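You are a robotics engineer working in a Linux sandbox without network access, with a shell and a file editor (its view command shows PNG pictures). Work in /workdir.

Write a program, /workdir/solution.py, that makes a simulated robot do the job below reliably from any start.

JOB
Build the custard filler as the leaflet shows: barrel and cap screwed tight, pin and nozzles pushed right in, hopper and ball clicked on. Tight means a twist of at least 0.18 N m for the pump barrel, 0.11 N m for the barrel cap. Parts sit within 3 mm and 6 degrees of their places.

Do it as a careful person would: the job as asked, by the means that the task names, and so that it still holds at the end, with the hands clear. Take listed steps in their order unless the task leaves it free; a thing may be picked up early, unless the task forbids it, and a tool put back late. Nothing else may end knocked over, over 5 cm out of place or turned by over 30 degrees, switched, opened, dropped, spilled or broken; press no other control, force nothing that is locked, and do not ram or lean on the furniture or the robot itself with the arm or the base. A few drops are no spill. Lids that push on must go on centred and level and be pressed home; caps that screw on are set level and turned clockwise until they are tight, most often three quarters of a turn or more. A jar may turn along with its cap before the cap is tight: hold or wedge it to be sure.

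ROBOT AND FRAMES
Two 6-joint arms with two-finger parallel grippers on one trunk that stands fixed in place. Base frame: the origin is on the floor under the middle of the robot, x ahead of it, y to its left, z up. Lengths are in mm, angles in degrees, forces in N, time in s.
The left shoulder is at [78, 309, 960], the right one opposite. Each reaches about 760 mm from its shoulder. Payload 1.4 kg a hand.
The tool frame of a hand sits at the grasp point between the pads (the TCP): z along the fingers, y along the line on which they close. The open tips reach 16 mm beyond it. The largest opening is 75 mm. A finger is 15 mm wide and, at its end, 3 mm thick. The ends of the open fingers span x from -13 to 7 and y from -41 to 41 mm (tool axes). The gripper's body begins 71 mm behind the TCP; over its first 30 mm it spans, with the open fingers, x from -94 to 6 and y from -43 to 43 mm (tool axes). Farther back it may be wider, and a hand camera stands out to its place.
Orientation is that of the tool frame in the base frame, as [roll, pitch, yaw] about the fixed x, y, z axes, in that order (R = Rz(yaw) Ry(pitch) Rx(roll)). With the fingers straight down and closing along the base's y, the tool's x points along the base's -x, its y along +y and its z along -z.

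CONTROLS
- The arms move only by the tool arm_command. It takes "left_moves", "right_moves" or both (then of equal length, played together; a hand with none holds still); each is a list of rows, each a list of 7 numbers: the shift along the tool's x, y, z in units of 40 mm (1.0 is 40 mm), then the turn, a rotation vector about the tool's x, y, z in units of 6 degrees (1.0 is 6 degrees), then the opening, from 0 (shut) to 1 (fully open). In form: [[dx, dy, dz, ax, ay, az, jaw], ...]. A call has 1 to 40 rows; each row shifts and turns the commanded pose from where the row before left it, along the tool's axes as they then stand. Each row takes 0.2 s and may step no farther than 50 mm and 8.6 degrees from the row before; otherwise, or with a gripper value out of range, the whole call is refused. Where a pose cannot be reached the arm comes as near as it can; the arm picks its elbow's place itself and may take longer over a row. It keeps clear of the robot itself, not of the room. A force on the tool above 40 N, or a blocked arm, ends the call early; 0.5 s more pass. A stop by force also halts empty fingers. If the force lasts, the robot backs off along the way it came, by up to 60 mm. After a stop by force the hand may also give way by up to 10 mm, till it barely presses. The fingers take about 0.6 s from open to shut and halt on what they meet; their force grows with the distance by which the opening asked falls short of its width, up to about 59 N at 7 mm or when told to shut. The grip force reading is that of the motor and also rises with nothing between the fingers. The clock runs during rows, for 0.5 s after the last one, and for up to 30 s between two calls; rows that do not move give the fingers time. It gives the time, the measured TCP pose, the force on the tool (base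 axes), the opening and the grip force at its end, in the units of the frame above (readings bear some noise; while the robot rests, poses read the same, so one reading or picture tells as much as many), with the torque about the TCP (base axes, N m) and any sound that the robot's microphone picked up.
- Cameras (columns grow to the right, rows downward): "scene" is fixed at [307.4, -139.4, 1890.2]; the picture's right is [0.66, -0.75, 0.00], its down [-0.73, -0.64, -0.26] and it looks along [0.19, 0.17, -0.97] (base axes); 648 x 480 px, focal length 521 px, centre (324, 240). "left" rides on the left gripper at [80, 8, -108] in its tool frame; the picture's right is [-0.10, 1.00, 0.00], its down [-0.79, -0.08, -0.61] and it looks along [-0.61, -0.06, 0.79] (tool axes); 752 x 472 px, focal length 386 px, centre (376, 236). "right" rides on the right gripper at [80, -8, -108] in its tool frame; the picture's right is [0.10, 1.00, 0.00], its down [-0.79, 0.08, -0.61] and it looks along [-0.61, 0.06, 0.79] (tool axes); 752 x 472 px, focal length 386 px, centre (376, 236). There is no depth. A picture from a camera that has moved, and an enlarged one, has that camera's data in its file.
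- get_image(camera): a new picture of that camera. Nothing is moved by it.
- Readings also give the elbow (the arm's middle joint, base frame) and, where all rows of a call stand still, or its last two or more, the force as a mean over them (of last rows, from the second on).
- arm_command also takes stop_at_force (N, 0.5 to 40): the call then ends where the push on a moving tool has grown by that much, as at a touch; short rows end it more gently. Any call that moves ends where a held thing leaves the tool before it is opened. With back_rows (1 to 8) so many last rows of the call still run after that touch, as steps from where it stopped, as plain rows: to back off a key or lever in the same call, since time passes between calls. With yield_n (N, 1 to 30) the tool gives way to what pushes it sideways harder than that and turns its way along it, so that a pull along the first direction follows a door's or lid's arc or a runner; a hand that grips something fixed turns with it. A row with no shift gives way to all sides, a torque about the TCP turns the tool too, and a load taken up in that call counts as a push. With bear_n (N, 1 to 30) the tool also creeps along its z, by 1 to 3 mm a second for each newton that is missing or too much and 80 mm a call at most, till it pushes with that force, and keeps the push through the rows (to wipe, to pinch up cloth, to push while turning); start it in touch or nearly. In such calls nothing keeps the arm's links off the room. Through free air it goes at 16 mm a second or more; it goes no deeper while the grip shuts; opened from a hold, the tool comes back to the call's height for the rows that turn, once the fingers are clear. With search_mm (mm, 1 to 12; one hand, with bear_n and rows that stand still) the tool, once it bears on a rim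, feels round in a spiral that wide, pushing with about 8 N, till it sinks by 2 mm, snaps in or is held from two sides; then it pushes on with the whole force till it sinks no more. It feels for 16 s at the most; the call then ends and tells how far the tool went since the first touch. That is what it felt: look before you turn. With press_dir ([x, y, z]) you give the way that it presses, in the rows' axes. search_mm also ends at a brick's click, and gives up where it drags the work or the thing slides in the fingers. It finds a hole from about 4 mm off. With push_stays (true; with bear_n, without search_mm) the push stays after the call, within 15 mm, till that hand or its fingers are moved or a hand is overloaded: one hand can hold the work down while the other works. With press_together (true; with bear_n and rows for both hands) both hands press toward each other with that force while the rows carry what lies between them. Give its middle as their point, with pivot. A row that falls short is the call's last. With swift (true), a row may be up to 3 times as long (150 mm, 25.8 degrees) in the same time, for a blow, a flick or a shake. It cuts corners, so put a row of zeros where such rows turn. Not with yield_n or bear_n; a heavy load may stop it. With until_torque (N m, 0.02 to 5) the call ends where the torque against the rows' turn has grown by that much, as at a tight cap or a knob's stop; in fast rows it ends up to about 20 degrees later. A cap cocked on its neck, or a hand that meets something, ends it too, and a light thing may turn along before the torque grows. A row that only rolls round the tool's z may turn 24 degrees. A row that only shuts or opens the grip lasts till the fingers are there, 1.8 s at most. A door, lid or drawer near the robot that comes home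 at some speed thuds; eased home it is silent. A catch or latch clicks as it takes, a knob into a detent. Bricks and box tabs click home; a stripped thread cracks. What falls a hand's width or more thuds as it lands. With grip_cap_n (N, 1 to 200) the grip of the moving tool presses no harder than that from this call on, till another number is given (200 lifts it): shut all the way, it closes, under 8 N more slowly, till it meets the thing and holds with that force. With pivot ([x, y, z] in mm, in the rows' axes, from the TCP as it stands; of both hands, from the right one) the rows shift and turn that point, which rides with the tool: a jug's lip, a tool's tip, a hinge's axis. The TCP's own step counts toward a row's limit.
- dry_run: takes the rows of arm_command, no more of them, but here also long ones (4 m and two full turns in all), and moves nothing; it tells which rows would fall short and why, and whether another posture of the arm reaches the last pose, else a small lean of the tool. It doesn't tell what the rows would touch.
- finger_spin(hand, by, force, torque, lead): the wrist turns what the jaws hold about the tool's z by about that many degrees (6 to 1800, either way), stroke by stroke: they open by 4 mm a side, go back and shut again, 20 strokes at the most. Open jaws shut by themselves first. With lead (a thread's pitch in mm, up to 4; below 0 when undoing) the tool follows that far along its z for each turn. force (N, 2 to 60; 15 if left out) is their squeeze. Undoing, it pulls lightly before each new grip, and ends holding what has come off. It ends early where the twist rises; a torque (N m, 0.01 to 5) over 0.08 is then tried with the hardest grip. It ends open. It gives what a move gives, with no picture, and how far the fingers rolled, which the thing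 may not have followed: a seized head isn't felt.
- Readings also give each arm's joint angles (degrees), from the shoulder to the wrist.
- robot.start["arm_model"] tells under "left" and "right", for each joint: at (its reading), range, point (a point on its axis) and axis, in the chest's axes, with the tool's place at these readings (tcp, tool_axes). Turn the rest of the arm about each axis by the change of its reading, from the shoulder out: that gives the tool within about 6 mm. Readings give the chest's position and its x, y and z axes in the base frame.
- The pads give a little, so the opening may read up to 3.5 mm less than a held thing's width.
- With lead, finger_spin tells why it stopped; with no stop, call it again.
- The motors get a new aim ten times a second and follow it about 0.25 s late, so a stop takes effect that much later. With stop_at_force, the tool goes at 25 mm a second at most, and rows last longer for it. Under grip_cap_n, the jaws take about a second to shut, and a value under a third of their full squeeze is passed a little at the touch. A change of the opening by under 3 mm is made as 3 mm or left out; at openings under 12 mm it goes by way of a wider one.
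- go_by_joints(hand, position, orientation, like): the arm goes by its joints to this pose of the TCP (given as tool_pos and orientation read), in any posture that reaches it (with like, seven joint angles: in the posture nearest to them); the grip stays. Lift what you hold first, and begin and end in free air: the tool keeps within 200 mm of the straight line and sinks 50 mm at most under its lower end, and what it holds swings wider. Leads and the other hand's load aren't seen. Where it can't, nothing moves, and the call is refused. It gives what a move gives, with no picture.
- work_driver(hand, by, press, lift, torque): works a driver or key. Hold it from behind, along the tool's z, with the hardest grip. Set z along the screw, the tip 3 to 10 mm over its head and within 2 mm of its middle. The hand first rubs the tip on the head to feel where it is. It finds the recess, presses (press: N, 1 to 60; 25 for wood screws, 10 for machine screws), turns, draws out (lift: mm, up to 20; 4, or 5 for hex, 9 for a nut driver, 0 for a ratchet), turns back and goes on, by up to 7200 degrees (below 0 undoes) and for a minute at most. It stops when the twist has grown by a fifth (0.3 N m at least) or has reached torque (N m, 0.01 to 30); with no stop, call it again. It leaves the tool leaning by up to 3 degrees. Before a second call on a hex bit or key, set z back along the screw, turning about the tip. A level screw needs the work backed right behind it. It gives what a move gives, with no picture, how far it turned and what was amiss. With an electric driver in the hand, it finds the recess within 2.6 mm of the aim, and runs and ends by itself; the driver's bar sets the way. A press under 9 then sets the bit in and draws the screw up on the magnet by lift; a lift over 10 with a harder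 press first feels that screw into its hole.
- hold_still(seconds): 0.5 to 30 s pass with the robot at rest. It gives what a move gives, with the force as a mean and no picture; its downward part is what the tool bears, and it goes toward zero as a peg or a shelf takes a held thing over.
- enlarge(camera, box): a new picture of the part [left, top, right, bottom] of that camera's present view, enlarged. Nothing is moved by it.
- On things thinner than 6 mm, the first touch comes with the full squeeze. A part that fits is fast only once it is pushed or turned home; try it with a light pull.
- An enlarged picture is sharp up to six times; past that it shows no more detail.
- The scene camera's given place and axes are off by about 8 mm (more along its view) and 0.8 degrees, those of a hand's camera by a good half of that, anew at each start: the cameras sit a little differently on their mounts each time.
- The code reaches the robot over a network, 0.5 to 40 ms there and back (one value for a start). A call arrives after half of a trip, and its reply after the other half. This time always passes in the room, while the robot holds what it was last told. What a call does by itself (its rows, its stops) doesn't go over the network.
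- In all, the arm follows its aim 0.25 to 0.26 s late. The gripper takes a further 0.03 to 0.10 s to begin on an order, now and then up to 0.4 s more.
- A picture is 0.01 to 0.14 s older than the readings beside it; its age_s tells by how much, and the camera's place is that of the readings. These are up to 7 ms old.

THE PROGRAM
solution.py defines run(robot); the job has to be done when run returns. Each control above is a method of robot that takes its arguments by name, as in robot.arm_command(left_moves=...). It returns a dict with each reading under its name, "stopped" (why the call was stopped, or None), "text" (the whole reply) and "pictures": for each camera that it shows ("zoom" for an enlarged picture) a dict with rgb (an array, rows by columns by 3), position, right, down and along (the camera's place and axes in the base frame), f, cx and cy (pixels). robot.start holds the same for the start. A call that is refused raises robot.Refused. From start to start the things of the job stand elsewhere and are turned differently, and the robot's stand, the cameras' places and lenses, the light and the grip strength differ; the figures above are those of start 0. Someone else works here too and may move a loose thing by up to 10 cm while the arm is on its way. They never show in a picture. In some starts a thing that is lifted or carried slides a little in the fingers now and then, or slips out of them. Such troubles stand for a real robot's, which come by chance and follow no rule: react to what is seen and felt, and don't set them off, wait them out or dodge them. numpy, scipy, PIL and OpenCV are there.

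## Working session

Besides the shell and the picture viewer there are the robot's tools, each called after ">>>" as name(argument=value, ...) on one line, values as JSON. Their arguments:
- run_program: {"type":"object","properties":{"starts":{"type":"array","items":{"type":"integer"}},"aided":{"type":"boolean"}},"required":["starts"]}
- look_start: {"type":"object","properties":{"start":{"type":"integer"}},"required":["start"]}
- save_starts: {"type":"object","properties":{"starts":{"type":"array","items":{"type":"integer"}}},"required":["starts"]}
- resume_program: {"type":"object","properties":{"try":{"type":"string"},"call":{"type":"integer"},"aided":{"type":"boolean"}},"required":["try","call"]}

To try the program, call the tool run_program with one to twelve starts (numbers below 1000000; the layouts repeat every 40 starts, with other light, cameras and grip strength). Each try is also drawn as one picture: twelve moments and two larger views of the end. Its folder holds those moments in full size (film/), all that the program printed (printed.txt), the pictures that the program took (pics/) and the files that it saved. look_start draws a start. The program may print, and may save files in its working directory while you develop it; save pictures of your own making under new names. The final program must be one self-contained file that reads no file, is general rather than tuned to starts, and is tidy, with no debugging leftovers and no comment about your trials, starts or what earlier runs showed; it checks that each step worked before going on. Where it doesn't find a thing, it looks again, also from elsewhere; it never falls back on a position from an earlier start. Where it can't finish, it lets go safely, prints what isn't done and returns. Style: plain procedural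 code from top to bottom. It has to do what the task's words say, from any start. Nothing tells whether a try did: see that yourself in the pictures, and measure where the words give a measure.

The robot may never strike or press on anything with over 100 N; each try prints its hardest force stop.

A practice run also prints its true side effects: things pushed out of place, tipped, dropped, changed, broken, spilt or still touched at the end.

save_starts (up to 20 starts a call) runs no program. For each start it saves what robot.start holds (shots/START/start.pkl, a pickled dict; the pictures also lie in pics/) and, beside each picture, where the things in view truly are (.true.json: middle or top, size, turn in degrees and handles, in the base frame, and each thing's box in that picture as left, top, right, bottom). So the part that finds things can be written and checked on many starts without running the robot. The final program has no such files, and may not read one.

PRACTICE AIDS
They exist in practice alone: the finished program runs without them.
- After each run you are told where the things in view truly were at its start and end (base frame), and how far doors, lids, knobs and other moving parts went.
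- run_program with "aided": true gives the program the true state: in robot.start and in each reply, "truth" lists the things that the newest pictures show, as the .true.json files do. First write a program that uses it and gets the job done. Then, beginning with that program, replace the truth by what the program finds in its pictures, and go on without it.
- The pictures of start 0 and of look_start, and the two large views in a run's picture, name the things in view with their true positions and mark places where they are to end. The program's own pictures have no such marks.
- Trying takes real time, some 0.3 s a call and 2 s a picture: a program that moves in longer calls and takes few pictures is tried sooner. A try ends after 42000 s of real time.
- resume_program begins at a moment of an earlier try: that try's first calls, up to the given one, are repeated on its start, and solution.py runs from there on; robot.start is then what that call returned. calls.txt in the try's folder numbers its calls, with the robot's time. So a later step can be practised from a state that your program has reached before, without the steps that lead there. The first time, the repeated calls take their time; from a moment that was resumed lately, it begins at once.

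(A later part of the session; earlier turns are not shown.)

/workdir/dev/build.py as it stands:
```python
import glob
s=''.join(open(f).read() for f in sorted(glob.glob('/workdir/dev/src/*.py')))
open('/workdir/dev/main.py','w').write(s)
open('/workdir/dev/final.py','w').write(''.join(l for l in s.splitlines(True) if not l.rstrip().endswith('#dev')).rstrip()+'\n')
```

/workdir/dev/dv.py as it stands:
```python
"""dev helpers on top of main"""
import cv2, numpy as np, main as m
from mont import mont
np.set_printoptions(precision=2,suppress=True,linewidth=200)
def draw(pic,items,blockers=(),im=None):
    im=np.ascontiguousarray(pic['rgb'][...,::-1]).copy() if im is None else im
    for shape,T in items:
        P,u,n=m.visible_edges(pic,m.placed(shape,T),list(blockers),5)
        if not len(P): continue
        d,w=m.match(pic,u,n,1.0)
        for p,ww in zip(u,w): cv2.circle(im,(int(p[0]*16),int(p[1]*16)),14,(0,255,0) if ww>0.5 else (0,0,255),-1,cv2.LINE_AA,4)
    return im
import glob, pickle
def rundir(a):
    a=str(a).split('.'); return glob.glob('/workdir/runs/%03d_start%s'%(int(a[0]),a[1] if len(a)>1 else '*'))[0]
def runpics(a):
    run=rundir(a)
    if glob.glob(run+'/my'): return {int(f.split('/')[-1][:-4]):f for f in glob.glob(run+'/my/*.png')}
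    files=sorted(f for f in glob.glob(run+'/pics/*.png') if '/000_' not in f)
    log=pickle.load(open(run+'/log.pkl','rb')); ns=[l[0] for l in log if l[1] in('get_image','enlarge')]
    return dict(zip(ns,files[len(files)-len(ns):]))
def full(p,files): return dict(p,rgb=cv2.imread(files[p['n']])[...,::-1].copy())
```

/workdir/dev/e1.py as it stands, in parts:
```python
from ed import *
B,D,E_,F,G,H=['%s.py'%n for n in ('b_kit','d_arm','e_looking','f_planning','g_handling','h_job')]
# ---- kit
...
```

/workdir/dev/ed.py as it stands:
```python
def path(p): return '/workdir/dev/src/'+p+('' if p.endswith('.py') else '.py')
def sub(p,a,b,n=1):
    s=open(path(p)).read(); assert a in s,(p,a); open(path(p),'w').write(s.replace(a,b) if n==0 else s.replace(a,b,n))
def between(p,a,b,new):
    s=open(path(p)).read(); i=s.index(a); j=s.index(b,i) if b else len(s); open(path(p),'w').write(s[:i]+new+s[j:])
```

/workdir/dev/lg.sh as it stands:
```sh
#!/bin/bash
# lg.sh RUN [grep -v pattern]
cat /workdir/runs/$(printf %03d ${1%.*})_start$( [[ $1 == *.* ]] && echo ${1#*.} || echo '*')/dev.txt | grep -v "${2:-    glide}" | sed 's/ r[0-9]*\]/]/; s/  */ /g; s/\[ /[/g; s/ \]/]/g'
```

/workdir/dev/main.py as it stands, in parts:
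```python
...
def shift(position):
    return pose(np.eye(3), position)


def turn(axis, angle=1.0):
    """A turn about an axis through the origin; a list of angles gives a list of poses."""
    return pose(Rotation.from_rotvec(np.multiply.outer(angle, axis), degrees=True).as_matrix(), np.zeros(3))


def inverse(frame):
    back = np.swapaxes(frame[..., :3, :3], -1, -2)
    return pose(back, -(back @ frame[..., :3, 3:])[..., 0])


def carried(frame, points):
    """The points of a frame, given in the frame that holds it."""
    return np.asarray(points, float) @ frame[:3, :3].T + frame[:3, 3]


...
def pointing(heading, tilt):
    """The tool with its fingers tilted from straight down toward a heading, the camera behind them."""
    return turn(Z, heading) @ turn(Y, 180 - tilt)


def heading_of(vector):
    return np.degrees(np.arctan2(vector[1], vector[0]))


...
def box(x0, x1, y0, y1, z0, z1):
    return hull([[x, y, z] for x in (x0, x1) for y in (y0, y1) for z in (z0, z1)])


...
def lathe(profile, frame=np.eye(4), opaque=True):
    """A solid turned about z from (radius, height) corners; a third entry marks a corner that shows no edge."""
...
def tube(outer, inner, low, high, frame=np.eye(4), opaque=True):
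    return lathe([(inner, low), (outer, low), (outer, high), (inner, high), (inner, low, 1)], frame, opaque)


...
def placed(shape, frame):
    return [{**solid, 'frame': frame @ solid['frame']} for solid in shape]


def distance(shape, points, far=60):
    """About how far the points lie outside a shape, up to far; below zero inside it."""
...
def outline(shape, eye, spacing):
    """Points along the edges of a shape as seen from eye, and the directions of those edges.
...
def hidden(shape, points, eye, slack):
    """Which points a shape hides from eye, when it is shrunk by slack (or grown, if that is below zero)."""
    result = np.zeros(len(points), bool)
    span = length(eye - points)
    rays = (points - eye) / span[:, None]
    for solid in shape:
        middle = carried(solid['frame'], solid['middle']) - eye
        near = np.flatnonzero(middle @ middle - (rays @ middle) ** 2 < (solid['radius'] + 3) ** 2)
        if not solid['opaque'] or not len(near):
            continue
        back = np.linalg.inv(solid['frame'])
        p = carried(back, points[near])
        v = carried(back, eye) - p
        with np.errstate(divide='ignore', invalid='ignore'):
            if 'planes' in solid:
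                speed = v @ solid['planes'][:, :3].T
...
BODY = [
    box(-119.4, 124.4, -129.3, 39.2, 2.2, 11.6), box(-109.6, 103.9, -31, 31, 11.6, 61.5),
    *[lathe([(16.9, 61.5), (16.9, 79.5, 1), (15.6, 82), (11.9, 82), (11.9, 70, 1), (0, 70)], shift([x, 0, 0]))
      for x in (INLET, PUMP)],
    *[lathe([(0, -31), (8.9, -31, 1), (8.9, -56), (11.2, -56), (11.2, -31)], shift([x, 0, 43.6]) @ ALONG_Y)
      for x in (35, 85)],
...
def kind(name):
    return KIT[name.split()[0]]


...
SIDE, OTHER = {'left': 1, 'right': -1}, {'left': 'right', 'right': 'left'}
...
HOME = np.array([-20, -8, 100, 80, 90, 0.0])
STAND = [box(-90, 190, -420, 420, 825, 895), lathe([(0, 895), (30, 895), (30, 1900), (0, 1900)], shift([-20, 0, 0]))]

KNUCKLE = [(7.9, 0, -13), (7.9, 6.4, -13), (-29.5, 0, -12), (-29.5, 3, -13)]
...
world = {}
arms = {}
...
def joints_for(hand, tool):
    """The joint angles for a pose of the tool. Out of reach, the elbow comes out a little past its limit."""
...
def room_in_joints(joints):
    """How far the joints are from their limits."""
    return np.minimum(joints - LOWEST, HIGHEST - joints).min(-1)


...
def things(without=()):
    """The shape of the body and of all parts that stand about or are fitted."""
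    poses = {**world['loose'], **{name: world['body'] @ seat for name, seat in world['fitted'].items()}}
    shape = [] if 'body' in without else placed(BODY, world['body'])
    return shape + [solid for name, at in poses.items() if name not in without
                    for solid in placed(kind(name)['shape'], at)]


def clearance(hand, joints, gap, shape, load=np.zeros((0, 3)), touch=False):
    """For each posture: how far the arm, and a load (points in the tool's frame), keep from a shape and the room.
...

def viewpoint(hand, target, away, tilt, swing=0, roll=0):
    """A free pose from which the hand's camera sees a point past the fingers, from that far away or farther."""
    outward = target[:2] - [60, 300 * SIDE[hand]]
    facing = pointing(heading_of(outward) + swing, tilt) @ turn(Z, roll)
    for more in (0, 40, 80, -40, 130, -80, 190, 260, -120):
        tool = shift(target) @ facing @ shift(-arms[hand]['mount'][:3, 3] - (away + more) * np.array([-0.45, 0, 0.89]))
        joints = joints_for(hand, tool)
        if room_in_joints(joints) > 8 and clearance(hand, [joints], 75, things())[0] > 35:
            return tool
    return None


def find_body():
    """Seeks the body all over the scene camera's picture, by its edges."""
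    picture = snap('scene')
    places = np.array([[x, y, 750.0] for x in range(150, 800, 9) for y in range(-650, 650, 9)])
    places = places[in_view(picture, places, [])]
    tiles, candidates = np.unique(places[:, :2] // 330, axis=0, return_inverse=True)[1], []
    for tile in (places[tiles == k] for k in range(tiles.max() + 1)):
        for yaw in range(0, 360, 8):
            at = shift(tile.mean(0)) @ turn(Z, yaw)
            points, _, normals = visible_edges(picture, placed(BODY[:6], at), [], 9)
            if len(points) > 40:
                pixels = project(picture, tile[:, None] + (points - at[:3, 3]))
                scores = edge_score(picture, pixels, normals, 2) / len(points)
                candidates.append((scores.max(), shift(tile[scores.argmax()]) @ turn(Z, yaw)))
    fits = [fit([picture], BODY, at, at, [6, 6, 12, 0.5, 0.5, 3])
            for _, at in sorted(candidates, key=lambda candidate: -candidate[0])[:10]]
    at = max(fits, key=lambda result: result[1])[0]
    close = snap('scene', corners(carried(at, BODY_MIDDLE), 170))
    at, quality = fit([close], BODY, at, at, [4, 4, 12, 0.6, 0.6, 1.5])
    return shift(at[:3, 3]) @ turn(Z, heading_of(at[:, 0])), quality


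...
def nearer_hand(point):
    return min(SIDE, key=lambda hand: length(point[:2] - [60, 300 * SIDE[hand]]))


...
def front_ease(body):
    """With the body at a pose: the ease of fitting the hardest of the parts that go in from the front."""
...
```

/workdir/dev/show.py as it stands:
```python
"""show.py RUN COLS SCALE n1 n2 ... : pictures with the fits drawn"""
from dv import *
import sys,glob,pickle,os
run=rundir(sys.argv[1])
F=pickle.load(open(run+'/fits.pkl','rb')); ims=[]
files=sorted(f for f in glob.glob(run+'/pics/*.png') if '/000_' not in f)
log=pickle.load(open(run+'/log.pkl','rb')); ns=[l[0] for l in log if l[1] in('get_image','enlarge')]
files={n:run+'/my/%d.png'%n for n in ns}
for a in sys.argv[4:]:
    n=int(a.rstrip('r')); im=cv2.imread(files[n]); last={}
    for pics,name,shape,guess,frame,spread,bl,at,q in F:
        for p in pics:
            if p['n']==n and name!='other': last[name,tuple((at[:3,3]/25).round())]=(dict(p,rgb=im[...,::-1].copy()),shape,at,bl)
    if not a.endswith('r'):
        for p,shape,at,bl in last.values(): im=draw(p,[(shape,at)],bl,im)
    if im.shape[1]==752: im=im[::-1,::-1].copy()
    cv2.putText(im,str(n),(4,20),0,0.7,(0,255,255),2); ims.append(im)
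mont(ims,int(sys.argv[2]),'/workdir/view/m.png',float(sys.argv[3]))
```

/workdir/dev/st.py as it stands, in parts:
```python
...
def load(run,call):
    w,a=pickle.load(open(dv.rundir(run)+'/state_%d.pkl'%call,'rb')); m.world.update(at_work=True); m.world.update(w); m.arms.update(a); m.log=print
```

View /workdir/view/m.png

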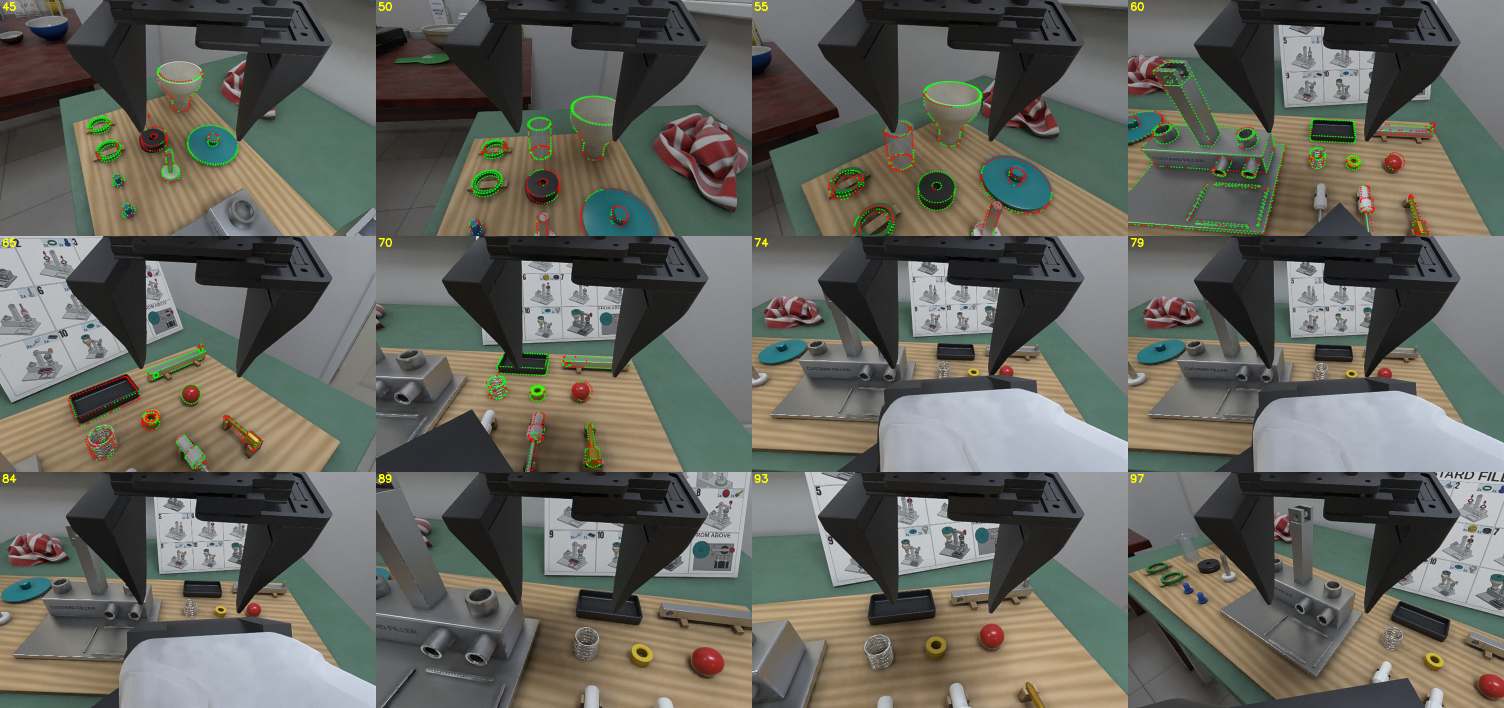

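```bash
cd /workdir/dev; cat st.py | head -20; python3 - <<'E'
import pickle,numpy as np
np.set_printoptions(precision=1,suppress=True,linewidth=160)
for s in (57,44):
  L=pickle.load(open('/workdir/runs/066_start%d/log.pkl'%s,'rb'))
  for n,name,k,r in L:
    if name=='arm_command' and ('right_moves' in k or 'left_moves' in k):
        h='right' if 'right_moves' in k else 'left'
        t=[l for l in r['text'].split('\n') if 'reach' in l or 'short' in l or 'clear' in l or 'itself' in l]
        if t: print(s,n,h,np.delete(r[h+'_joint angles'],2),np.array(r[h+'_tool_pos']),t[0][:170])
E
```

```text
"""load(run,call): put a saved state into main for offline tests"""
import pickle,numpy as np, main as m, dv
def load(run,call):
    w,a=pickle.load(open(dv.rundir(run)+'/state_%d.pkl'%call,'rb')); m.world.update(at_work=True); m.world.update(w); m.arms.update(a); m.log=print
57 71 right [-39.7 -50.8 132.   82.6  91.5  11. ] [ 119.7 -344.3  980.8] right hand out of reach, approached as far as the arm can: row 9 (row 9: the arm would meet the robot's body; short by 16.0 mm and 0.0 degrees)
57 76 right [-38.9 -50.6 132.2  81.9  91.4  11. ] [ 122.4 -344.8  980.1] right hand out of reach, approached as far as the arm can: row 1 (row 1: the arm would meet the robot's body; short by 7.0 mm and 2.0 degrees)
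57 81 right [-41.1 -49.5 132.2  80.9  91.2  10.4] [ 123.8 -350.   979.3] right hand out of reach, approached as far as the arm can: row 2 (row 2: the arm would meet the robot's body; short by 16.0 mm and 5.0 degrees)
57 94 right [-20.9 -35.2 134.2  65.1  87.9  -2.7] [ 194.8 -347.2  953.6] right hand out of reach, approached as far as the arm can: row 12 (row 12: the arm would meet the robot's body; short by 3.0 mm and 0.0 degrees)
57 107 right [-91.3 -30.6 135.2  59.3  90.5   6.9] [  60.1 -462.6  940.7] right hand out of reach, approached as far as the arm can: row 4 (row 4: the arm would meet the robot's body; short by 8.0 mm and 1.0 degrees)
57 128 right [-107.3  -39.4  134.6   68.9   91.1    8.6] [  25.7 -421.2  958.2] right hand out of reach, approached as far as the arm can: row 11 (row 11: the arm would meet the robot's body; short by 18.0 mm and 3.0 degrees)
57 157 right [ 16.6 -46.7 137.3  74.   85.1 -13.2] [ 150.8 -268.6  955.1] right hand out of reach, approached as far as the arm can: row 27 (row 27: the arm would meet the robot's body; short by 11.0 mm and 0.0 degrees)
44 259 right [-40.2 -44.7 132.8  73.8  87.1  -3.1] [ 147.7 -366.3  973.8] right hand out of reach, approached as far as the arm can: row 7 (row 7: the arm would meet the robot's body; short by 9.0 mm and 1.0 degrees)
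```

```bash
cd /workdir/dev; python3 - <<'E'
from ed import *
sub('d_arm', """STAND = [box(-90, 190, -420, 420, 825, 895), lathe([(0, 895), (30, 895), (30, 1900), (0, 1900)], shift([-20, 0, 0]))]
""", """STAND = [box(-90, 190, -420, 420, 825, 895), tube(30, 0, 895, 1900, shift([-20, 0, 0])),
         *[tube(55, 0, 895, 1050, shift([60, y, 0])) for y in (-300, 300)]]
""")
between('e_looking', "def viewpoint(", "def find_body(", '''def viewpoint(hand, target, away, tilt, swing=0, roll=0):
    """A free pose from which the hand's camera sees a point past the fingers, from about that far and at about that tilt."""
    heading = heading_of(target[:2] - [60, 300 * SIDE[hand]]) + swing
    for more, less in sorted(itertools.product((0, 40, 80, -40, 130, -80, 190, 260, -120), (0, 15, 30, 45)),
                             key=lambda change: max(change[0], -2 * change[0]) + 7 * change[1]):
        eye = shift(target) @ pointing(heading, tilt - less) @ turn(Z, roll) @ shift((away + more) * np.array([0.45, 0, -0.89]))
        tool = eye @ shift(-arms[hand]['mount'][:3, 3])
        joints = joints_for(hand, tool)
        if (room_in_joints(joints) > 8 and clearance(hand, [joints], 75, things())[0] > 35
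                and not hidden(STAND, target[None], eye[:3, 3], -20)[0]):
            return tool
    return None


''')
E
python3 build.py; cat t13.py; cat > t28.py <<'E'
import st, sys, numpy as np, main as m, wrap
from main import *
np.set_printoptions(precision=0,suppress=True,linewidth=160)
st.load(sys.argv[1],int(sys.argv[2])); world['unseen']=placed([box(-500, 520, -200, 150, 0, 25)], world['board'])
for name in ('nozzle 1','nozzle 2','pin'):
    t=carried(world['loose'][name],kind(name)['middle'])
    for way in ((250, 15, 0), (250, 35, 25), (250, 35, -25)):
        tool=viewpoint('right',t,*way)
        print(name,t,way,None if tool is None else (joints_for('right',tool),tool[:3,3],(tool@arms['right']['mount'])[:3,3]))
n=0
for spot in carried(world['board'], np.mgrid[-495:530:113, -230:131:90, 10:11].reshape(3, -1).T):
    r=[viewpoint(nearer_hand(spot),spot,*way) is not None for way in ((250, 15, 0), (250, 35, 25), (250, 35, -25))]
    if not all(r): print(spot,r)
E
python3 t28.py 59.17 70; timeout 500 python3 t13.py 59.17 70 | cut -c1-150
```

```text
import st, sys, time, numpy as np, main as m
from main import *
import wrap
np.set_printoptions(suppress=True,linewidth=200,precision=2)
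st.load(sys.argv[1],int(sys.argv[2])); m.log=lambda *a:None; m.pretty=wrap.pretty
for a in arms.values(): a['held']=None
print(untwist(world['body']).round())
for name in SEATS:
    if name in world['fitted']: continue
    if name not in world['loose']: print(name,'missing'); continue
    goal=world['body']@shift(SEATS[name]); t0=time.time()
    s,t=reach(name,world['loose'][name]),reach(name,goal,True)
    print(name,'at',world['loose'][name][:3,3].round(),'src',s[0].max(1),'tgt',t[0].max(1),'both',np.minimum(s[0],t[0]).max(1),end=' ')
    try:
        r=plan(name,goal); print(r[0],'tilt',round(np.degrees(np.arccos(-(r[2]@r[1])[2,2]))),'' if r[-1] is None else r[-1][:3,3].round(),'%.1fs'%(time.time()-t0))
    except Trouble as e: print(e)
    del world['loose'][name]; world['fitted'][name]=shift(SEATS[name])
nozzle 1 [ 150. -499.  771.] (250, 15, 0) (array([-65.,  16., 112.,  67.,  90.,   1.]), array([ 154., -496.,  891.]), array([ 129., -452., 1015.]))
nozzle 1 [ 150. -499.  771.] (250, 35, 25) (array([-61.,  -2., 112.,  79.,  93., -20.]), array([ 127., -472.,  967.]), array([  77., -436., 1086.]))
nozzle 1 [ 150. -499.  771.] (250, 35, -25) (array([-70.,   8., 119.,  62.,  87.,  20.]), array([ 155., -488.,  890.]), array([ 150., -426., 1009.]))
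nozzle 2 [ 200. -450.  770.] (250, 15, 0) (array([-46.,  37.,  99.,  73.,  90.,   1.]), array([ 223., -468.,  846.]), array([ 208., -459.,  979.]))
nozzle 2 [ 200. -450.  770.] (250, 35, 25) (array([-42.,  -4., 115.,  79.,  93., -20.]), array([ 170., -433.,  966.]), array([ 112., -415., 1085.]))
nozzle 2 [ 200. -450.  770.] (250, 35, -25) None
pin [  84. -543.  771.] (250, 15, 0) (array([-83.,   1., 125.,  54.,  90.,   1.]), array([  86., -511.,  887.]), array([  73., -431.,  994.]))
pin [  84. -543.  771.] (250, 35, 25) (array([-85.,  -6., 132.,  50.,  88., -25.]), array([  67., -505.,  884.]), array([  17., -430.,  983.]))
pin [  84. -543.  771.] (250, 35, -25) (array([-82.,  -5., 131.,  50.,  92.,  27.]), array([ 102., -505.,  884.]), array([ 128., -419.,  983.]))
[660.  83. 760.] [False, True, True]
[723.  18. 760.] [False, True, True]
[786. -46. 760.] [False, True, True]
[ 849. -110.  760.] [False, True, True]
[ 705. -125.  760.] [False, True, True]
[ 768. -189.  760.] [False, True, True]
[ 193. -248.  760.] [False, False, False]
[ 256. -312.  760.] [False, False, True]
[ 319. -377.  760.] [False, True, True]
[ 112. -327.  760.] [False, False, False]
[ 175. -391.  760.] [False, False, False]
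[  31. -406.  760.] [False, False, False]
[  94. -470.  760.] [True, False, False]
[ -49. -485.  760.] [True, False, True]
[ 404. -363.  750.   -0.   -0. -136.]
ring 1 at [602.  18. 759.] src [1.1  1.06] tgt [-1.    1.11] both [-1.    1.05] right tilt 46  1.2s
ring 2 at [540. -47. 757.] src [1.11 1.12] tgt [-1.    1.12] both [-1.    1.11] right tilt 26  1.7s
cone 1 at [ 445. -140.  749.] src [1.11 1.14] tgt [-1.    1.11] both [-1.    1.11] right tilt 22  1.0s
cone 2 at [487. -98. 750.] src [1.11 1.13] tgt [-1.    1.12] both [-1.    1.12] right tilt 22  1.0s
barrel at [660. -50. 753.] src [0.46 1.09] tgt [-1.    1.15] both [-1.    1.09] right tilt 54  0.6s
spring at [ 272. -509.  747.] src [-1.    1.14] tgt [-1.    1.12] both [-1.    1.12] right tilt 22  1.0s
piston at [ 531. -183.  750.] src [0.81 1.15] tgt [-1.    1.15] both [-1.    1.15] right tilt 22  0.8s
cap at [ 594. -117.  751.] src [0.03 1.09] tgt [-1.    1.11] both [-1.    1.09] right tilt 34  0.7s
collar at [ 219. -558.  749.] src [-1.    1.13] tgt [-1.   1.1] both [-1.    1.08] right tilt 22  1.1s
handle at [ 244. -661.  764.] src [-1.    1.15] tgt [-1.    1.15] both [-1.    1.15] right tilt 22  0.1s
pin at [  79. -538.  770.] src [-1.    1.15] tgt [-1.    0.95] both [-1.    0.77] right tilt 32  0.4s
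ball at [ 165. -614.  747.] src [-1.    1.12] tgt [-1.    1.12] both [-1.    1.12] right tilt 22  0.7s
tray at [ 305. -586.  750.] src [-1.    1.13] tgt [-1.    1.09] both [-1.    0.54] right tilt 22  0.1s
nozzle 1 at [ 153. -504.  771.] src [-1.    0.88] tgt [-1.    0.59] both [-1. -1.] right tilt 15 [ 147. -558.  760.] 7.2s
nozzle 2 at [ 204. -456.  770.] src [-1.    0.37] tgt [-1. -1.] both [-1. -1.] Traceback (most recent call last):
  File "/workdir/dev/t13.py", line 15, in <module>
    r=plan(name,goal); print(r[0],'tilt',round(np.degrees(np.arccos(-(r[2]@r[1])[2,2]))),'' if r[-1] is None else r[-1][:3,3].round(),'%.1fs'%(time.time()-t0))
                             ~^^^
TypeError: 'NoneType' object is not subscriptable
```

```bash
cd /workdir/dev; cat > t29.py <<'E'
import st, sys, numpy as np, main as m, wrap
from main import *
np.set_printoptions(precision=2,suppress=True,linewidth=160)
st.load(sys.argv[1],int(sys.argv[2]))
t=carried(world['loose']['nozzle 2'],kind('nozzle')['middle']); tool=viewpoint('right',t,250,35,25); e=(tool@arms['right']['mount'])[:3,3]
print(t,e,[hidden(STAND,t[None],e,s) for s in (-10,-20,-30)])
middle, edges = world['board'] @ shift(-45 * Y), outline(BODY[:2], 500 * Z, 10)[0]
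goals = [shift(32 * turn(Z, heading)[:3, 0]) @ middle @ turn(Z, yaw) @ inverse(middle) @ world['board'] for heading in (-40, 0, 40) for yaw in (-18, 0, 18)]
full=list(STAND)
for n in (2,4):
    STAND[:]=full[:n]
    print(n,np.array([front_ease(at) for at in [world['body']]+goals]))
print(np.array([distance(things(['body']), carried(at, edges)).min() / 25 for at in goals]))
E
python3 t29.py 59.17 70; python3 t29.py 61.4 70
```

```text
[ 200.11 -450.15  769.61] [ 111.79 -414.5  1084.63] [array([False]), array([False]), array([False])]
2 [-1.    0.94  0.12  0.24  0.94  0.45 -1.    0.94  0.12 -1.  ]
4 [-1.    0.94  0.12  0.24  0.94  0.45 -1.    0.94  0.12 -1.  ]
[1.69 2.19 1.86 1.75 1.58 1.34 1.49 0.99 1.57]
[ 206.96 -450.82  766.26] [ 117.89 -417.09 1081.28] [array([False]), array([False]), array([False])]
2 [0.11 0.94 0.57 0.24 0.94 0.75 0.12 0.93 0.58 0.08]
4 [0.11 0.94 0.57 0.24 0.94 0.75 0.12 0.93 0.58 0.08]
[1.68 2.24 1.89 1.72 1.53 1.41 1.46 0.96 1.55]
```

```bash
cd /workdir/dev; python3 - <<'E'
from ed import *
sub('a_geometry', "< (solid['radius'] + 3) ** 2)", "< (solid['radius'] + 1 + 2 * abs(slack)) ** 2)")
E
sed -i 's/r=plan(name,goal); print(r\[0\]/r=plan(name,goal); print("out of reach") if r is None else print(r[0]/' t13.py
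python3 build.py;  python3 t28.py 59.17 70 | head -9;  python3 t28.py 61.4 70 | head -9; ./lg.sh 66.55 "    glide\|    trim" | awk -F'[][ ]' '$2>=805 && $2<=900' | cut -c1-150 | head -70
```

```text
nozzle 1 [ 150. -499.  771.] (250, 15, 0) (array([-65.,  16., 112.,  67.,  90.,   1.]), array([ 154., -496.,  891.]), array([ 129., -452., 1015.]))
nozzle 1 [ 150. -499.  771.] (250, 35, 25) (array([-61.,  -2., 112.,  79.,  93., -20.]), array([ 127., -472.,  967.]), array([  77., -436., 1086.]))
nozzle 1 [ 150. -499.  771.] (250, 35, -25) (array([-70.,   8., 119.,  62.,  87.,  20.]), array([ 155., -488.,  890.]), array([ 150., -426., 1009.]))
nozzle 2 [ 200. -450.  770.] (250, 15, 0) (array([-46.,  37.,  99.,  73.,  90.,   1.]), array([ 223., -468.,  846.]), array([ 208., -459.,  979.]))
nozzle 2 [ 200. -450.  770.] (250, 35, 25) None
nozzle 2 [ 200. -450.  770.] (250, 35, -25) None
pin [  84. -543.  771.] (250, 15, 0) (array([-83.,   1., 125.,  54.,  90.,   1.]), array([  86., -511.,  887.]), array([  73., -431.,  994.]))
pin [  84. -543.  771.] (250, 35, 25) (array([-85.,  -6., 132.,  50.,  88., -25.]), array([  67., -505.,  884.]), array([  17., -430.,  983.]))
pin [  84. -543.  771.] (250, 35, -25) (array([-82.,  -5., 131.,  50.,  92.,  27.]), array([ 102., -505.,  884.]), array([ 128., -419.,  983.]))
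nozzle 1 [ 154. -495.  766.] (250, 15, 0) (array([-62.,  16., 115.,  65.,  89.,   2.]), array([ 162., -486.,  882.]), array([ 132., -449., 1010.]))
nozzle 1 [ 154. -495.  766.] (250, 35, 25) (array([-59.,  -3., 115.,  77.,  93., -19.]), array([ 131., -463.,  957.]), array([  80., -435., 1081.]))
nozzle 1 [ 154. -495.  766.] (250, 35, -25) (array([-67.,   8., 121.,  59.,  86.,  22.]), array([ 165., -480.,  881.]), array([ 153., -423., 1005.]))
nozzle 2 [ 207. -451.  766.] (250, 15, 0) (array([-44.,  34.,  96.,  80.,  89.,   2.]), array([ 232., -461.,  879.]), array([ 217., -461., 1015.]))
nozzle 2 [ 207. -451.  766.] (250, 35, 25) None
nozzle 2 [ 207. -451.  766.] (250, 35, -25) None
pin [  87. -536.  767.] (250, 15, 0) (array([-81.,  -0., 129.,  51.,  90.,   3.]), array([  94., -500.,  878.]), array([  74., -424.,  990.]))
pin [  87. -536.  767.] (250, 35, 25) (array([-77.,  11., 118.,  60.,  93., -18.]), array([  88., -517.,  882.]), array([  49., -474., 1006.]))
pin [  87. -536.  767.] (250, 35, -25) (array([-79.,  -6., 134.,  47.,  92.,  29.]), array([ 111., -497.,  874.]), array([ 129., -411.,  979.]))
[805 1002s] fit body [804] q 0.64 d [0.2 0. -1.1 -0.2 -0. 0.1]
[805 1002s] fit body [804, 805] q 0.68 d [0.9 -0.6 0.5 0. -0. -0.]
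[805 1002s] look handle 
[805 1002s] fit handle [805] q 0.72 d [-0.5 -0.6 0. 0.1 -1. -1.]
[805 1002s] SEATED handle 0.72 [-0.5 0.4 -1. 0.1 -1. -1.] verr [-1.8 -1.6 1.3]
[805 1002s] TRUTH body [496.0, 29.0, 855.0] -91.0 0 [('pump handle', [60, 1, 201], 1, 0)]
[805 1002s] STATE handle
[805 1002s] grasp pin right tilt 34 2.03 True
[809 1009s] fit pin [809] q 0.62 d [-0.5 -0.4 2.1 -0. 0.1 0.4]
[813 1012s] fit pin [813] q 0.60 d [-0.1 0.8 -0.4 0. 0.2 0.1]
[815 1015s] pick miss [6. 2.5 -0.6 -0. 1. -0.3]
[817 1017s] gap 24.8 for 17.5 [4.2 1.1 -2.9 0.6 0.9 -0.5]
[820 1020s] grasp pin right tilt 34 2.03 True
[824 1023s] fit pin [824] q 0.62 d [0.3 -0.6 0.9 -0. -0.3 0.]
[828 1027s] fit pin [828] q 0.59 d [-0.1 1. -0.7 0. 0.1 0.]
[830 1029s] pick miss [8.8 1.1 -0.6 0. 1.2 -0.]
[832 1031s] gap 24.8 for 17.5 [8.2 2. -2.8 0.4 1.3 -0.5]
[835 1034s] grasp pin right tilt 34 2.03 True
[839 1037s] fit pin [839] q 0.62 d [0.1 -1. 0.6 -0. -0. 0.1]
[843 1040s] fit pin [843] q 0.61 d [-0.3 1. -0.8 0. 0.1 -0.]
[845 1043s] pick miss [8.1 1.1 0.5 -0. 1.2 0.]
[847 1045s] gap 24.8 for 17.5 [8.1 0.7 -1.2 0.3 1.4 -0.3]
[850 1048s] grasp pin right tilt 34 2.03 True
[854 1051s] fit pin [854] q 0.61 d [0.7 -1.1 0.7 -0. -0.3 -0.2]
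[858 1054s] fit pin [858] q 0.56 d [-0.7 0.8 -0.6 0. -0. 0.2]
[860 1057s] pick miss [5.6 -0.1 -0.6 0.2 0.5 -0.2]
[862 1058s] gap 24.8 for 17.5 [6.3 0.2 -2.6 0.7 0.9 -0.6]
[865 1062s] grasp pin right tilt 34 2.03 True
[869 1065s] fit pin [869] q 0.61 d [0.2 -0.8 0.7 0. 0.2 -0.1]
[873 1068s] fit pin [873] q 0.56 d [-0.2 0.7 -0.3 -0. -0.6 0.]
[875 1070s] pick miss [7.4 1. -0.6 -0. 0.9 -0.1]
[877 1072s] gap 24.8 for 17.5 [7.8 0.6 -2.3 0.7 1.2 -0.3]
[880 1075s] grasp pin right tilt 34 2.03 True
[884 1078s] fit pin [884] q 0.60 d [0.1 -0.6 0.3 0. 0.7 0.1]
[888 1082s] fit pin [888] q 0.60 d [-0. 1.3 -0.7 0. 0.1 0.]
[890 1084s] pick miss [7.8 0.1 -0.5 0.2 1.2 -0.1]
[892 1086s] gap 24.8 for 17.5 [6.3 0.8 -2.6 0.4 1.1 -0.4]
[895 1089s] grasp pin right tilt 34 2.03 True
[899 1092s] fit pin [899] q 0.63 d [0. -1.2 0.8 -0. -0.1 -0.1]
```

```bash
cd /workdir/dev; ./lg.sh 66.55 "  fit body" | awk -F'[][ ]' '$2>=806 && $2<=832' | cut -c1-190; ./lg.sh 66.55 "  fit\|    glide" | awk -F'[][ ]' '$2>=1010 && $2<=1222' | cut -c1-150 | grep -v "grasp pin"; grep -h "pick miss" /workdir/runs/066_start5[58]/dev.txt | cut -c1-80 | awk '{printf "%s ", $0; if (NR%2==0) print ""}' | sed 's/  */ /g; s/ r[0-9]*\]/]/g; s/pick miss//g' | head -40
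```

```text
[809 1009s] fit pin [809] q 0.62 d [-0.5 -0.4 2.1 -0. 0.1 0.4]
[811 1012s] glide [-0.1 2.5 -0.2 -3. 0.3 0.9] err [-0.08 0.16 1.05 0.12 -0.34 0.04] aim-read [-0.34 0.93 0.25 -2.31 -0.25 0.4] L
[813 1012s] fit pin [813] q 0.60 d [-0.1 0.8 -0.4 0. 0.2 0.1]
[814 1014s] glide [0. 3.6 2. -4.1 -0.3 0.1] err [-0.5 0.3 -1.54 0.6 -0.35 -0.16] aim-read [-0.53 1.15 0.87 -1.77 -0.87 -0.26] 
[815 1015s] pick miss [6. 2.5 -0.6 -0. 1. -0.3]
[817 1017s] gap 24.8 for 17.5 [4.2 1.1 -2.9 0.6 0.9 -0.5]
[820 1020s] glide [0. -6.8 -2.4 9.2 0. 0.] err [-0.49 1.72 1.52 -2. -0.11 -0.09] aim-read [-0.53 -0.65 0.72 -1.4 -0.42 -0.13] 
[820 1020s] grasp pin right tilt 34 2.03 True
[824 1023s] fit pin [824] q 0.62 d [0.3 -0.6 0.9 -0. -0.3 0.]
[826 1026s] glide [-0.2 2.6 -0.3 -3. -0.1 0.6] err [-0.17 0.24 1.02 0.28 -0.25 -0.24] aim-read [-0.59 1.09 0.22 -2.08 -0.59 0.14] L
[828 1027s] fit pin [828] q 0.59 d [-0.1 1. -0.7 0. 0.1 0.]
[829 1028s] glide [0. 3.8 2. -4.1 -0.2 -0.1] err [-0.2 0.27 -1.52 0.14 -0.16 -0.35] aim-read [-0.4 1.25 0.88 -2.09 -0.58 -0.34] 
[830 1029s] pick miss [8.8 1.1 -0.6 0. 1.2 -0.]
[832 1031s] gap 24.8 for 17.5 [8.2 2. -2.8 0.4 1.3 -0.5]
[1013 1197s] pick miss [7.4 -0.2 -0.8 0. 1.2 0.]
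[1015 1199s] gap 24.8 for 17.5 [6.8 -0.2 -1.1 0. 1.1 0.]
[1018 1202s] TROUBLE the pin cannot be taken up 
[1018 1202s] STATE trouble
[1031 1213s] pick miss [-0.2 0.9 0.4 -0.1 -0.4 0.2]
[1033 1215s] gap 24.8 for 17.5 [-0.9 0.6 -0.1 -0. -0.5 0.1]
[1046 1227s] pick miss [1.1 0.7 -0.9 0. 0.2 0.2]
[1048 1229s] gap 24.8 for 17.5 [0.5 0.7 -1.6 0. 0.1 0.1]
[1061 1241s] pick miss [3. 0.3 -0.2 0.1 0.5 0.2]
[1063 1242s] gap 24.8 for 17.5 [2.4 0.2 -0.8 0.1 0.4 0.1]
[1076 1254s] pick miss [1. 1. -0. -0.1 0.2 -0.2]
[1078 1256s] gap 24.8 for 17.5 [1.3 1. -0.9 -0.2 0.3 -0.3]
[1091 1268s] pick miss [1.3 -0.8 0.5 0.3 0.3 -0.1]
[1093 1270s] gap 24.8 for 17.5 [0.6 -0.6 0. 0.2 0.3 -0.1]
[1106 1282s] pick miss [2. 0.2 0. 0. 0.1 0.1]
[1108 1283s] gap 24.8 for 17.5 [1.8 0.2 -0.7 0. 0.2 0.1]
[1121 1295s] pick miss [-0.5 0.5 0.3 -0.1 -0.1 0.]
[1123 1297s] gap 16.6 for 17.5 [-2.2 0.2 -1.2 -0. -0.4 -0.]
[1126 1299s] pinch pin [0.2 0.7 2.6]
[1130 1305s] look pin [5.600e+00 -1.076e+02 2.080e+01 4.000e-01 -2.000e-01 1.000e-01] verr [-0.1 -0.3 -0.1]
[1136 1310s] look pin [1. -52.1 -2.6 -0.7 -0.3 -0.2] verr [-0.6 0.2 0.3]
[1141 1314s] look pin [1.3 -53.3 -2. -0.6 -0.4 -0.] verr [-0.4 1. -0.2]
[1146 1318s] look pin [1.1 -52.6 -1.1 -0.2 -0.2 -0.] verr [-0.6 0.7 -0.2]
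[1147 1321s] dip 0.0 [-0.4 -36.5 0.3 -0.4 -0.1 0.2]
[1150 1322s] look pin [-0.7 -36.5 0.2 -0.4 -0. 0.] verr [-1.1 0.8 0.1]
[1150 1322s] STATE entered pin
[1154 1335s] holding [12.1 -5. 3.8 0.8 1.4 -0.4] [2.9 -1.9 26.1]
[1155 1339s] rock [0.7 -35.1 0.2 -0.1 -0.4 0.3]
[1158 1340s] look pin [0. -36.4 0.2 0.5 -0.3 -0.2] verr [-0.3 0.9 0.3]
[1158 1340s] PUSH 4 [0. -36.4 0.2 0.5 -0.3 -0.2] [-4.37 -0.55 0.15] 27.0
[1158 1340s] TRUTH body [496.0, 29.0, 855.0] -91.0 0 [('pivot pin', [0, -40, 194], 1, 90)]
[1159 1345s] rock [2.1 -32.6 0.2 0.6 -0.5 -0.4]
[1162 1346s] look pin [0.3 -34.4 0.1 0.2 -0.3 -0.] verr [-0. 1. 0.2]
[1162 1346s] PUSH 8 [0.3 -34.4 0.1 0.2 -0.3 -0.] [-7.29 0.08 -0.54] 53.0
[1162 1346s] TRUTH body [496.0, 29.0, 855.0] -91.0 0 [('pivot pin', [0, -38, 194], 1, 89)]
[1163 1351s] rock [1.8 -20.8 2.2 2.2 0.2 -1.3]
[1166 1352s] look pin [1.3 -21. 1.3 -1.8 0.2 0.7] verr [-0. 1.3 -0.2]
[1166 1352s] PUSH 12 [1.3 -21. 1.3 -1.8 0.2 0.7] [-9.94 -0.22 -2.91] 72.0
[1166 1352s] TRUTH body [496.0, 29.0, 855.0] -91.0 0 [('pivot pin', [1, -25, 195], 1, 88)]
[1167 1358s] rock [2.2 -7.6 1.1 1.4 0.2 -1.2]
[1170 1359s] look pin [0.8 -8.9 0.5 -0.4 0.3 -0.1] verr [-0.2 1.4 0.4]
[1170 1359s] PUSH 16 [0.8 -8.9 0.5 -0.4 0.3 -0.1] [-10.6 1.76 -0.29] 100.0
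[1170 1359s] TRUTH body [496.0, 29.0, 855.0] -91.0 0 [('pivot pin', [1, -13, 194], 1, 89)]
[1182 1376s] look pin 
[1188 1381s] look pin 
[1190 1384s] pick miss [0.6 -0.2 1.2 -0.2 0.1 -0.]
[1192 1385s] gap 16.6 for 17.5 [-0.5 0.7 0.5 -0.4 -0.1 -0.]
[1196 1395s] holding [13.9 -5. 4.5 0.6 1.5 -0.6] [1.3 -0.8 29.]
[1197 1400s] rock [0.8 -9.7 0.5 0.2 -0.1 0.1]
[1200 1401s] look pin [-0.6 -9.9 -0.2 1.9 -0. -0.7] verr [-0.4 0.4 0.2]
[1200 1401s] PUSH 4 [-0.6 -9.9 -0.2 1.9 -0. -0.7] [-5.66 -1.43 -1.05] 26.0
[1200 1401s] TRUTH body [497.0, 29.0, 855.0] -91.0 0 [('pivot pin', [0, -13, 194], 0, 91)]
[1201 1406s] rock [1.7 -3.2 0.6 1.1 -0.2 -0.5]
[1204 1407s] look pin [-0.2 -4. -0.2 0.8 0. -0.3] verr [0.1 1.4 0.]
[1204 1407s] PUSH 8 [-0.2 -4. -0.2 0.8 0. -0.3] [-7.71 -0.65 -1.32] 50.0
[1204 1407s] TRUTH body [497.0, 29.0, 855.0] -91.0 0 [('pivot pin', [0, -8, 194], 0, 90)]
[1205 1412s] rock [0.9 2.2 0.1 1. -0.1 -0.6]
[1208 1413s] look pin [-0.1 1.1 -0.2 1. -0.2 -0.6] verr [0.3 1.4 0.]
[1208 1413s] PUSH 12 [-0.1 1.1 -0.2 1. -0.2 -0.6] [-11.25 0.64 -0.48] 78.0
[1208 1413s] TRUTH body [497.0, 29.0, 855.0] -91.0 0 [('pivot pin', [0, -3, 194], 0, 90)]
[1209 1418s] rock [1.3 3.1 -0. 0.5 -0.7 -0.5]
[1212 1419s] look pin [0.1 1.1 -0.3 0.8 -0.6 -0.8] verr [0.5 1.5 -0.1]
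[1212 1419s] PUSH 16 [0.1 1.1 -0.3 0.8 -0.6 -0.8] [-15.16 1.25 -0.2] 109.0
[1212 1419s] TRUTH body [497.0, 29.0, 855.0] -91.0 0 [('pivot pin', [0, -3, 194], 0, 90)]
[1222 1433s] look pin 
[1222 1433s] SEATED pin 0.57 [0.9 0.6 -1.4 0.8 -0. -0.6] verr [0.3 0.9 -0.2]
[1222 1433s] TRUTH body [497.0, 29.0, 855.0] -91.0 0 [('pivot pin', [1, -3, 193], 1, 90)]
[1222 1433s] STATE pin
[1222 1433s] grasp ball right tilt 38 3.2 True
[86 148s]  [-0.3 -0.1 0.3 -0. -0.2 0.1] [129 194s]  [-0.3 0.5 -0.5 -0.2 -0. 0.3] 
[176 249s]  [ 0.9 -0.7 0.8 -0.2 -0.5 0.1] [214 288s]  [ 0. -1.8 0.9 0.4 0. -0.4] 
[257 338s]  [ 0.2 -0.1 -0.1 -0. -0.1 0.1] [301 391s]  [ 0.8 0.2 -0.8 0. 0.1 0.1] 
[311 406s]  [-2.2 -1.2 -2.2 0.3 0.3 -0.3] [321 419s]  [ 1.6 -0.6 0.2 0.1 0.1 -0. ] 
[331 433s]  [-1.5 -0.6 -1.8 0.3 0. -0.3] [341 448s]  [ 2.6 1.1 0.7 -0.2 0.2 0.7] 
[351 462s]  [ 0.6 0.8 -0.4 -0.2 0.3 0.2] [361 476s]  [-0.9 -1.2 -1.2 0.3 0.1 -0.2] 
[371 490s]  [-3.1 -2.1 -2.2 0.3 0.1 -0.3] [381 504s]  [-1.7 -2.4 -1.2 0.4 0. -0.3] 
[391 521s]  [ 0.8 0.2 1. -0.3 0.1 0.1] [404 534s]  [-3.5 -1.4 -0.9 -0.1 0. -0.1] 
[427 559s]  [ 0.4 -0.6 -0.3 0. 0. -0.2] [467 605s]  [-3.3 -1.4 0.8 0.4 -0.5 -0.3] 
[515 662s]  [-0.3 0.3 -0.1 0.1 -0. -0. ] [567 721s]  [ 5.7 -0.4 2.8 -0.3 0.2 0.8] 
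[577 735s]  [ 2.3 -1.1 2.2 -0.1 0.1 0.3] [587 749s]  [ 1.7 -0.1 0.4 -0. 0.4 0.4] 
[597 763s]  [ 2.5 -0.8 2.4 -0.2 0.3 0.5] [607 778s]  [ 2.2 -1.3 2.5 -0.1 0.5 0.2] 
[617 792s]  [-2. -1.7 0.9 -0.1 0.2 -0.5] [627 807s]  [-4.7 -1.9 -0.8 0. 0.1 -0.1] 
[637 821s]  [ 3.8 0.1 5.3 -0.5 0.3 0.9] [647 838s]  [ 0.4 1.2 3.8 -0.3 0.9 0.3] 
[660 850s]  [-1.5 0.1 2. 0. 0. -0.2] [673 862s]  [-2.6 -0.3 1.3 -0.1 0.1 -0.2] 
[696 889s]  [ 0.2 1.5 0.8 -0.1 0.2 -0.1] [755 955s]  [ 2.5 3.1 -0.1 0. 0.5 0.3] 
[815 1015s]  [ 6. 2.5 -0.6 -0. 1. -0.3] [830 1029s]  [ 8.8 1.1 -0.6 0. 1.2 -0. ] 
[845 1043s]  [ 8.1 1.1 0.5 -0. 1.2 0. ] [860 1057s]  [ 5.6 -0.1 -0.6 0.2 0.5 -0.2] 
[875 1070s]  [ 7.4 1. -0.6 -0. 0.9 -0.1] [890 1084s]  [ 7.8 0.1 -0.5 0.2 1.2 -0.1] 
[905 1098s]  [ 7.4 0.8 -0.7 0.1 0.8 -0. ] [923 1115s]  [-4.9 -0.5 -0.2 0.2 -0.6 0.4] 
[938 1129s]  [ 5.4 0.5 -0.5 0.3 0.6 0. ] [953 1142s]  [ 4.3 0.1 -0. 0. 0.3 -0.1] 
[968 1156s]  [ 9.5 -0.3 0. 0. 1.3 0. ] [983 1170s]  [ 4.5 0.7 -0.5 0. 0.5 0.1] 
[998 1183s]  [ 7.4 0.8 -0. -0. 1. -0. ] [1013 1197s]  [ 7.4 -0.2 -0.8 0. 1.2 0. ] 
[1031 1213s]  [-0.2 0.9 0.4 -0.1 -0.4 0.2] [1046 1227s]  [ 1.1 0.7 -0.9 0. 0.2 0.2] 
[1061 1241s]  [ 3. 0.3 -0.2 0.1 0.5 0.2] [1076 1254s]  [ 1. 1. -0. -0.1 0.2 -0.2] 
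[1091 1268s]  [ 1.3 -0.8 0.5 0.3 0.3 -0.1] [1106 1282s]  [2. 0.2 0. 0. 0.1 0.1] 
[1121 1295s]  [-0.5 0.5 0.3 -0.1 -0.1 0. ] [1190 1384s]  [ 0.6 -0.2 1.2 -0.2 0.1 -0. ] 
[1232 1447s]  [ 2. 0.1 0.5 -0.1 0.1 -0. ] [1279 1497s]  [ 1. 0.7 -0.5 -0. 0.3 -0.2] 
[1330 1548s]  [ 1.2 0.7 -0.6 0.1 0.3 0.2] [1405 1654s]  [-1.8 1.7 -0.1 -0. -0.4 -0. ] 
[1484 1764s]  [ 0. -0.1 -0.6 -0. 0. 0.1] [1535 1814s]  [ 0.6 -0.6 0.1 -0.1 0.2 -0.1] 
[86 150s]  [ 1.9 0.3 0.2 -0.1 0.4 0. ] [174 243s]  [ 1.1 0.7 0.9 -0.1 -0.1 0. ] 
[217 290s]  [ 1.3 0.1 0.7 -0.1 0.1 0.1] [254 328s]  [ 0.5 -0.4 0.4 -0.2 0.4 -0.1] 
[298 376s]  [ 0.3 -1.5 -0.1 0.3 -0.2 0.1] [355 442s]  [-4. -0.7 -3.6 0.5 0.2 0.2] 
[365 456s]  [ 3.7 1.7 2. -0.1 0.1 0.5] [375 470s]  [-0.3 -0.1 -0.8 0.2 0.2 -0.1] 
[385 484s]  [-1.3 -1.7 -1.1 0.4 -0.1 -0. ] [395 498s]  [-1.2 -1. -0.9 0.3 -0.1 0.1] 
[405 512s]  [-0.8 0.3 0. 0. 0.3 -0.1] [415 526s]  [ 0.2 -3. 0.5 0.4 0.2 -0.7] 
[425 540s]  [-1.1 -1.1 -1.1 0.2 0.3 -0.7] [435 554s]  [ 1.6 1. 0.4 0. 0.2 -0. ] 
[445 572s]  [ 1.9 -0.4 1.1 0.2 0.3 -0.3] [458 584s]  [ 1.2 -0.3 -1. 0.2 -0. -0.3] 
[481 609s]  [ 2.5 1.6 1.5 -0.3 0.4 -0.1] [520 652s]  [ 0.1 -0.1 -0.2 -0. 0.1 -0. ] 
[569 706s]  [ 2.8 0.9 -0.4 -0.1 0.5 -0.2] [612 757s]  [ 0.2 0.5 -1.7 0.3 0.4 0.1] 
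```

```bash
cd /workdir/dev; python3 show.py 66.55 3 0.66 809r 813r 813 1029r 1119r 1126; python3 - <<'E'
import pickle,glob,numpy as np
np.set_printoptions(precision=2,suppress=True,linewidth=160)
for f in sorted(glob.glob('/workdir/runs/066_start55/state_*.pkl'),key=lambda f:int(f.split('_')[-1][:-4]))[::3]:
    w,a=pickle.load(open(f,'rb')); print(f.split('_')[-1],a['right']['lag'][0],a['right']['lag'][1])
E
```

```text
75.pkl [0.27 0.63 0.39 0.6  0.48 0.41] [0.27 0.85 0.8  0.36 0.4  0.45]
159.pkl [0.27 0.63 0.39 0.6  0.48 0.41] [0.27 0.85 0.8  0.36 0.4  0.45]
204.pkl [0.27 0.63 0.39 0.6  0.48 0.41] [0.27 0.85 0.8  0.36 0.4  0.45]
283.pkl [0.27 0.63 0.39 0.6  0.48 0.41] [0.27 0.85 0.8  0.36 0.4  0.45]
449.pkl [0.27 0.62 0.9  0.6  0.5  0.4 ] [0.27 0.85 0.8  0.9  0.4  0.45]
505.pkl [0.27 0.62 0.9  0.6  0.5  0.4 ] [0.27 0.85 0.8  0.9  0.4  0.45]
686.pkl [0.27 0.62 0.9  0.6  0.5  0.4 ] [0.27 0.85 0.8  0.9  0.4  0.45]
795.pkl [0.27 0.77 2.41 0.6  0.09 0.36] [0.27 2.37 0.8  2.43 0.4  0.45]
1018.pkl [0.25 0.54 1.37 0.6  0.37 0.25] [0.27 2.37 0.8  0.98 0.4  0.45]
1251.pkl [0.25 0.6  0.19 0.14 0.52 0.21] [0.24 2.37 0.78 0.49 0.47 0.35]
1320.pkl [0.25 0.78 0.03 0.14 0.45 0.26] [0.24 2.37 0.78 0.46 0.47 0.35]
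1426.pkl [0.25 0.5  0.23 0.58 0.45 0.26] [0.3  2.37 0.78 0.37 0.39 0.24]
1525.pkl [0.25 0.5  0.23 0.58 0.45 0.26] [0.3  2.37 0.78 0.37 0.39 0.24]
```

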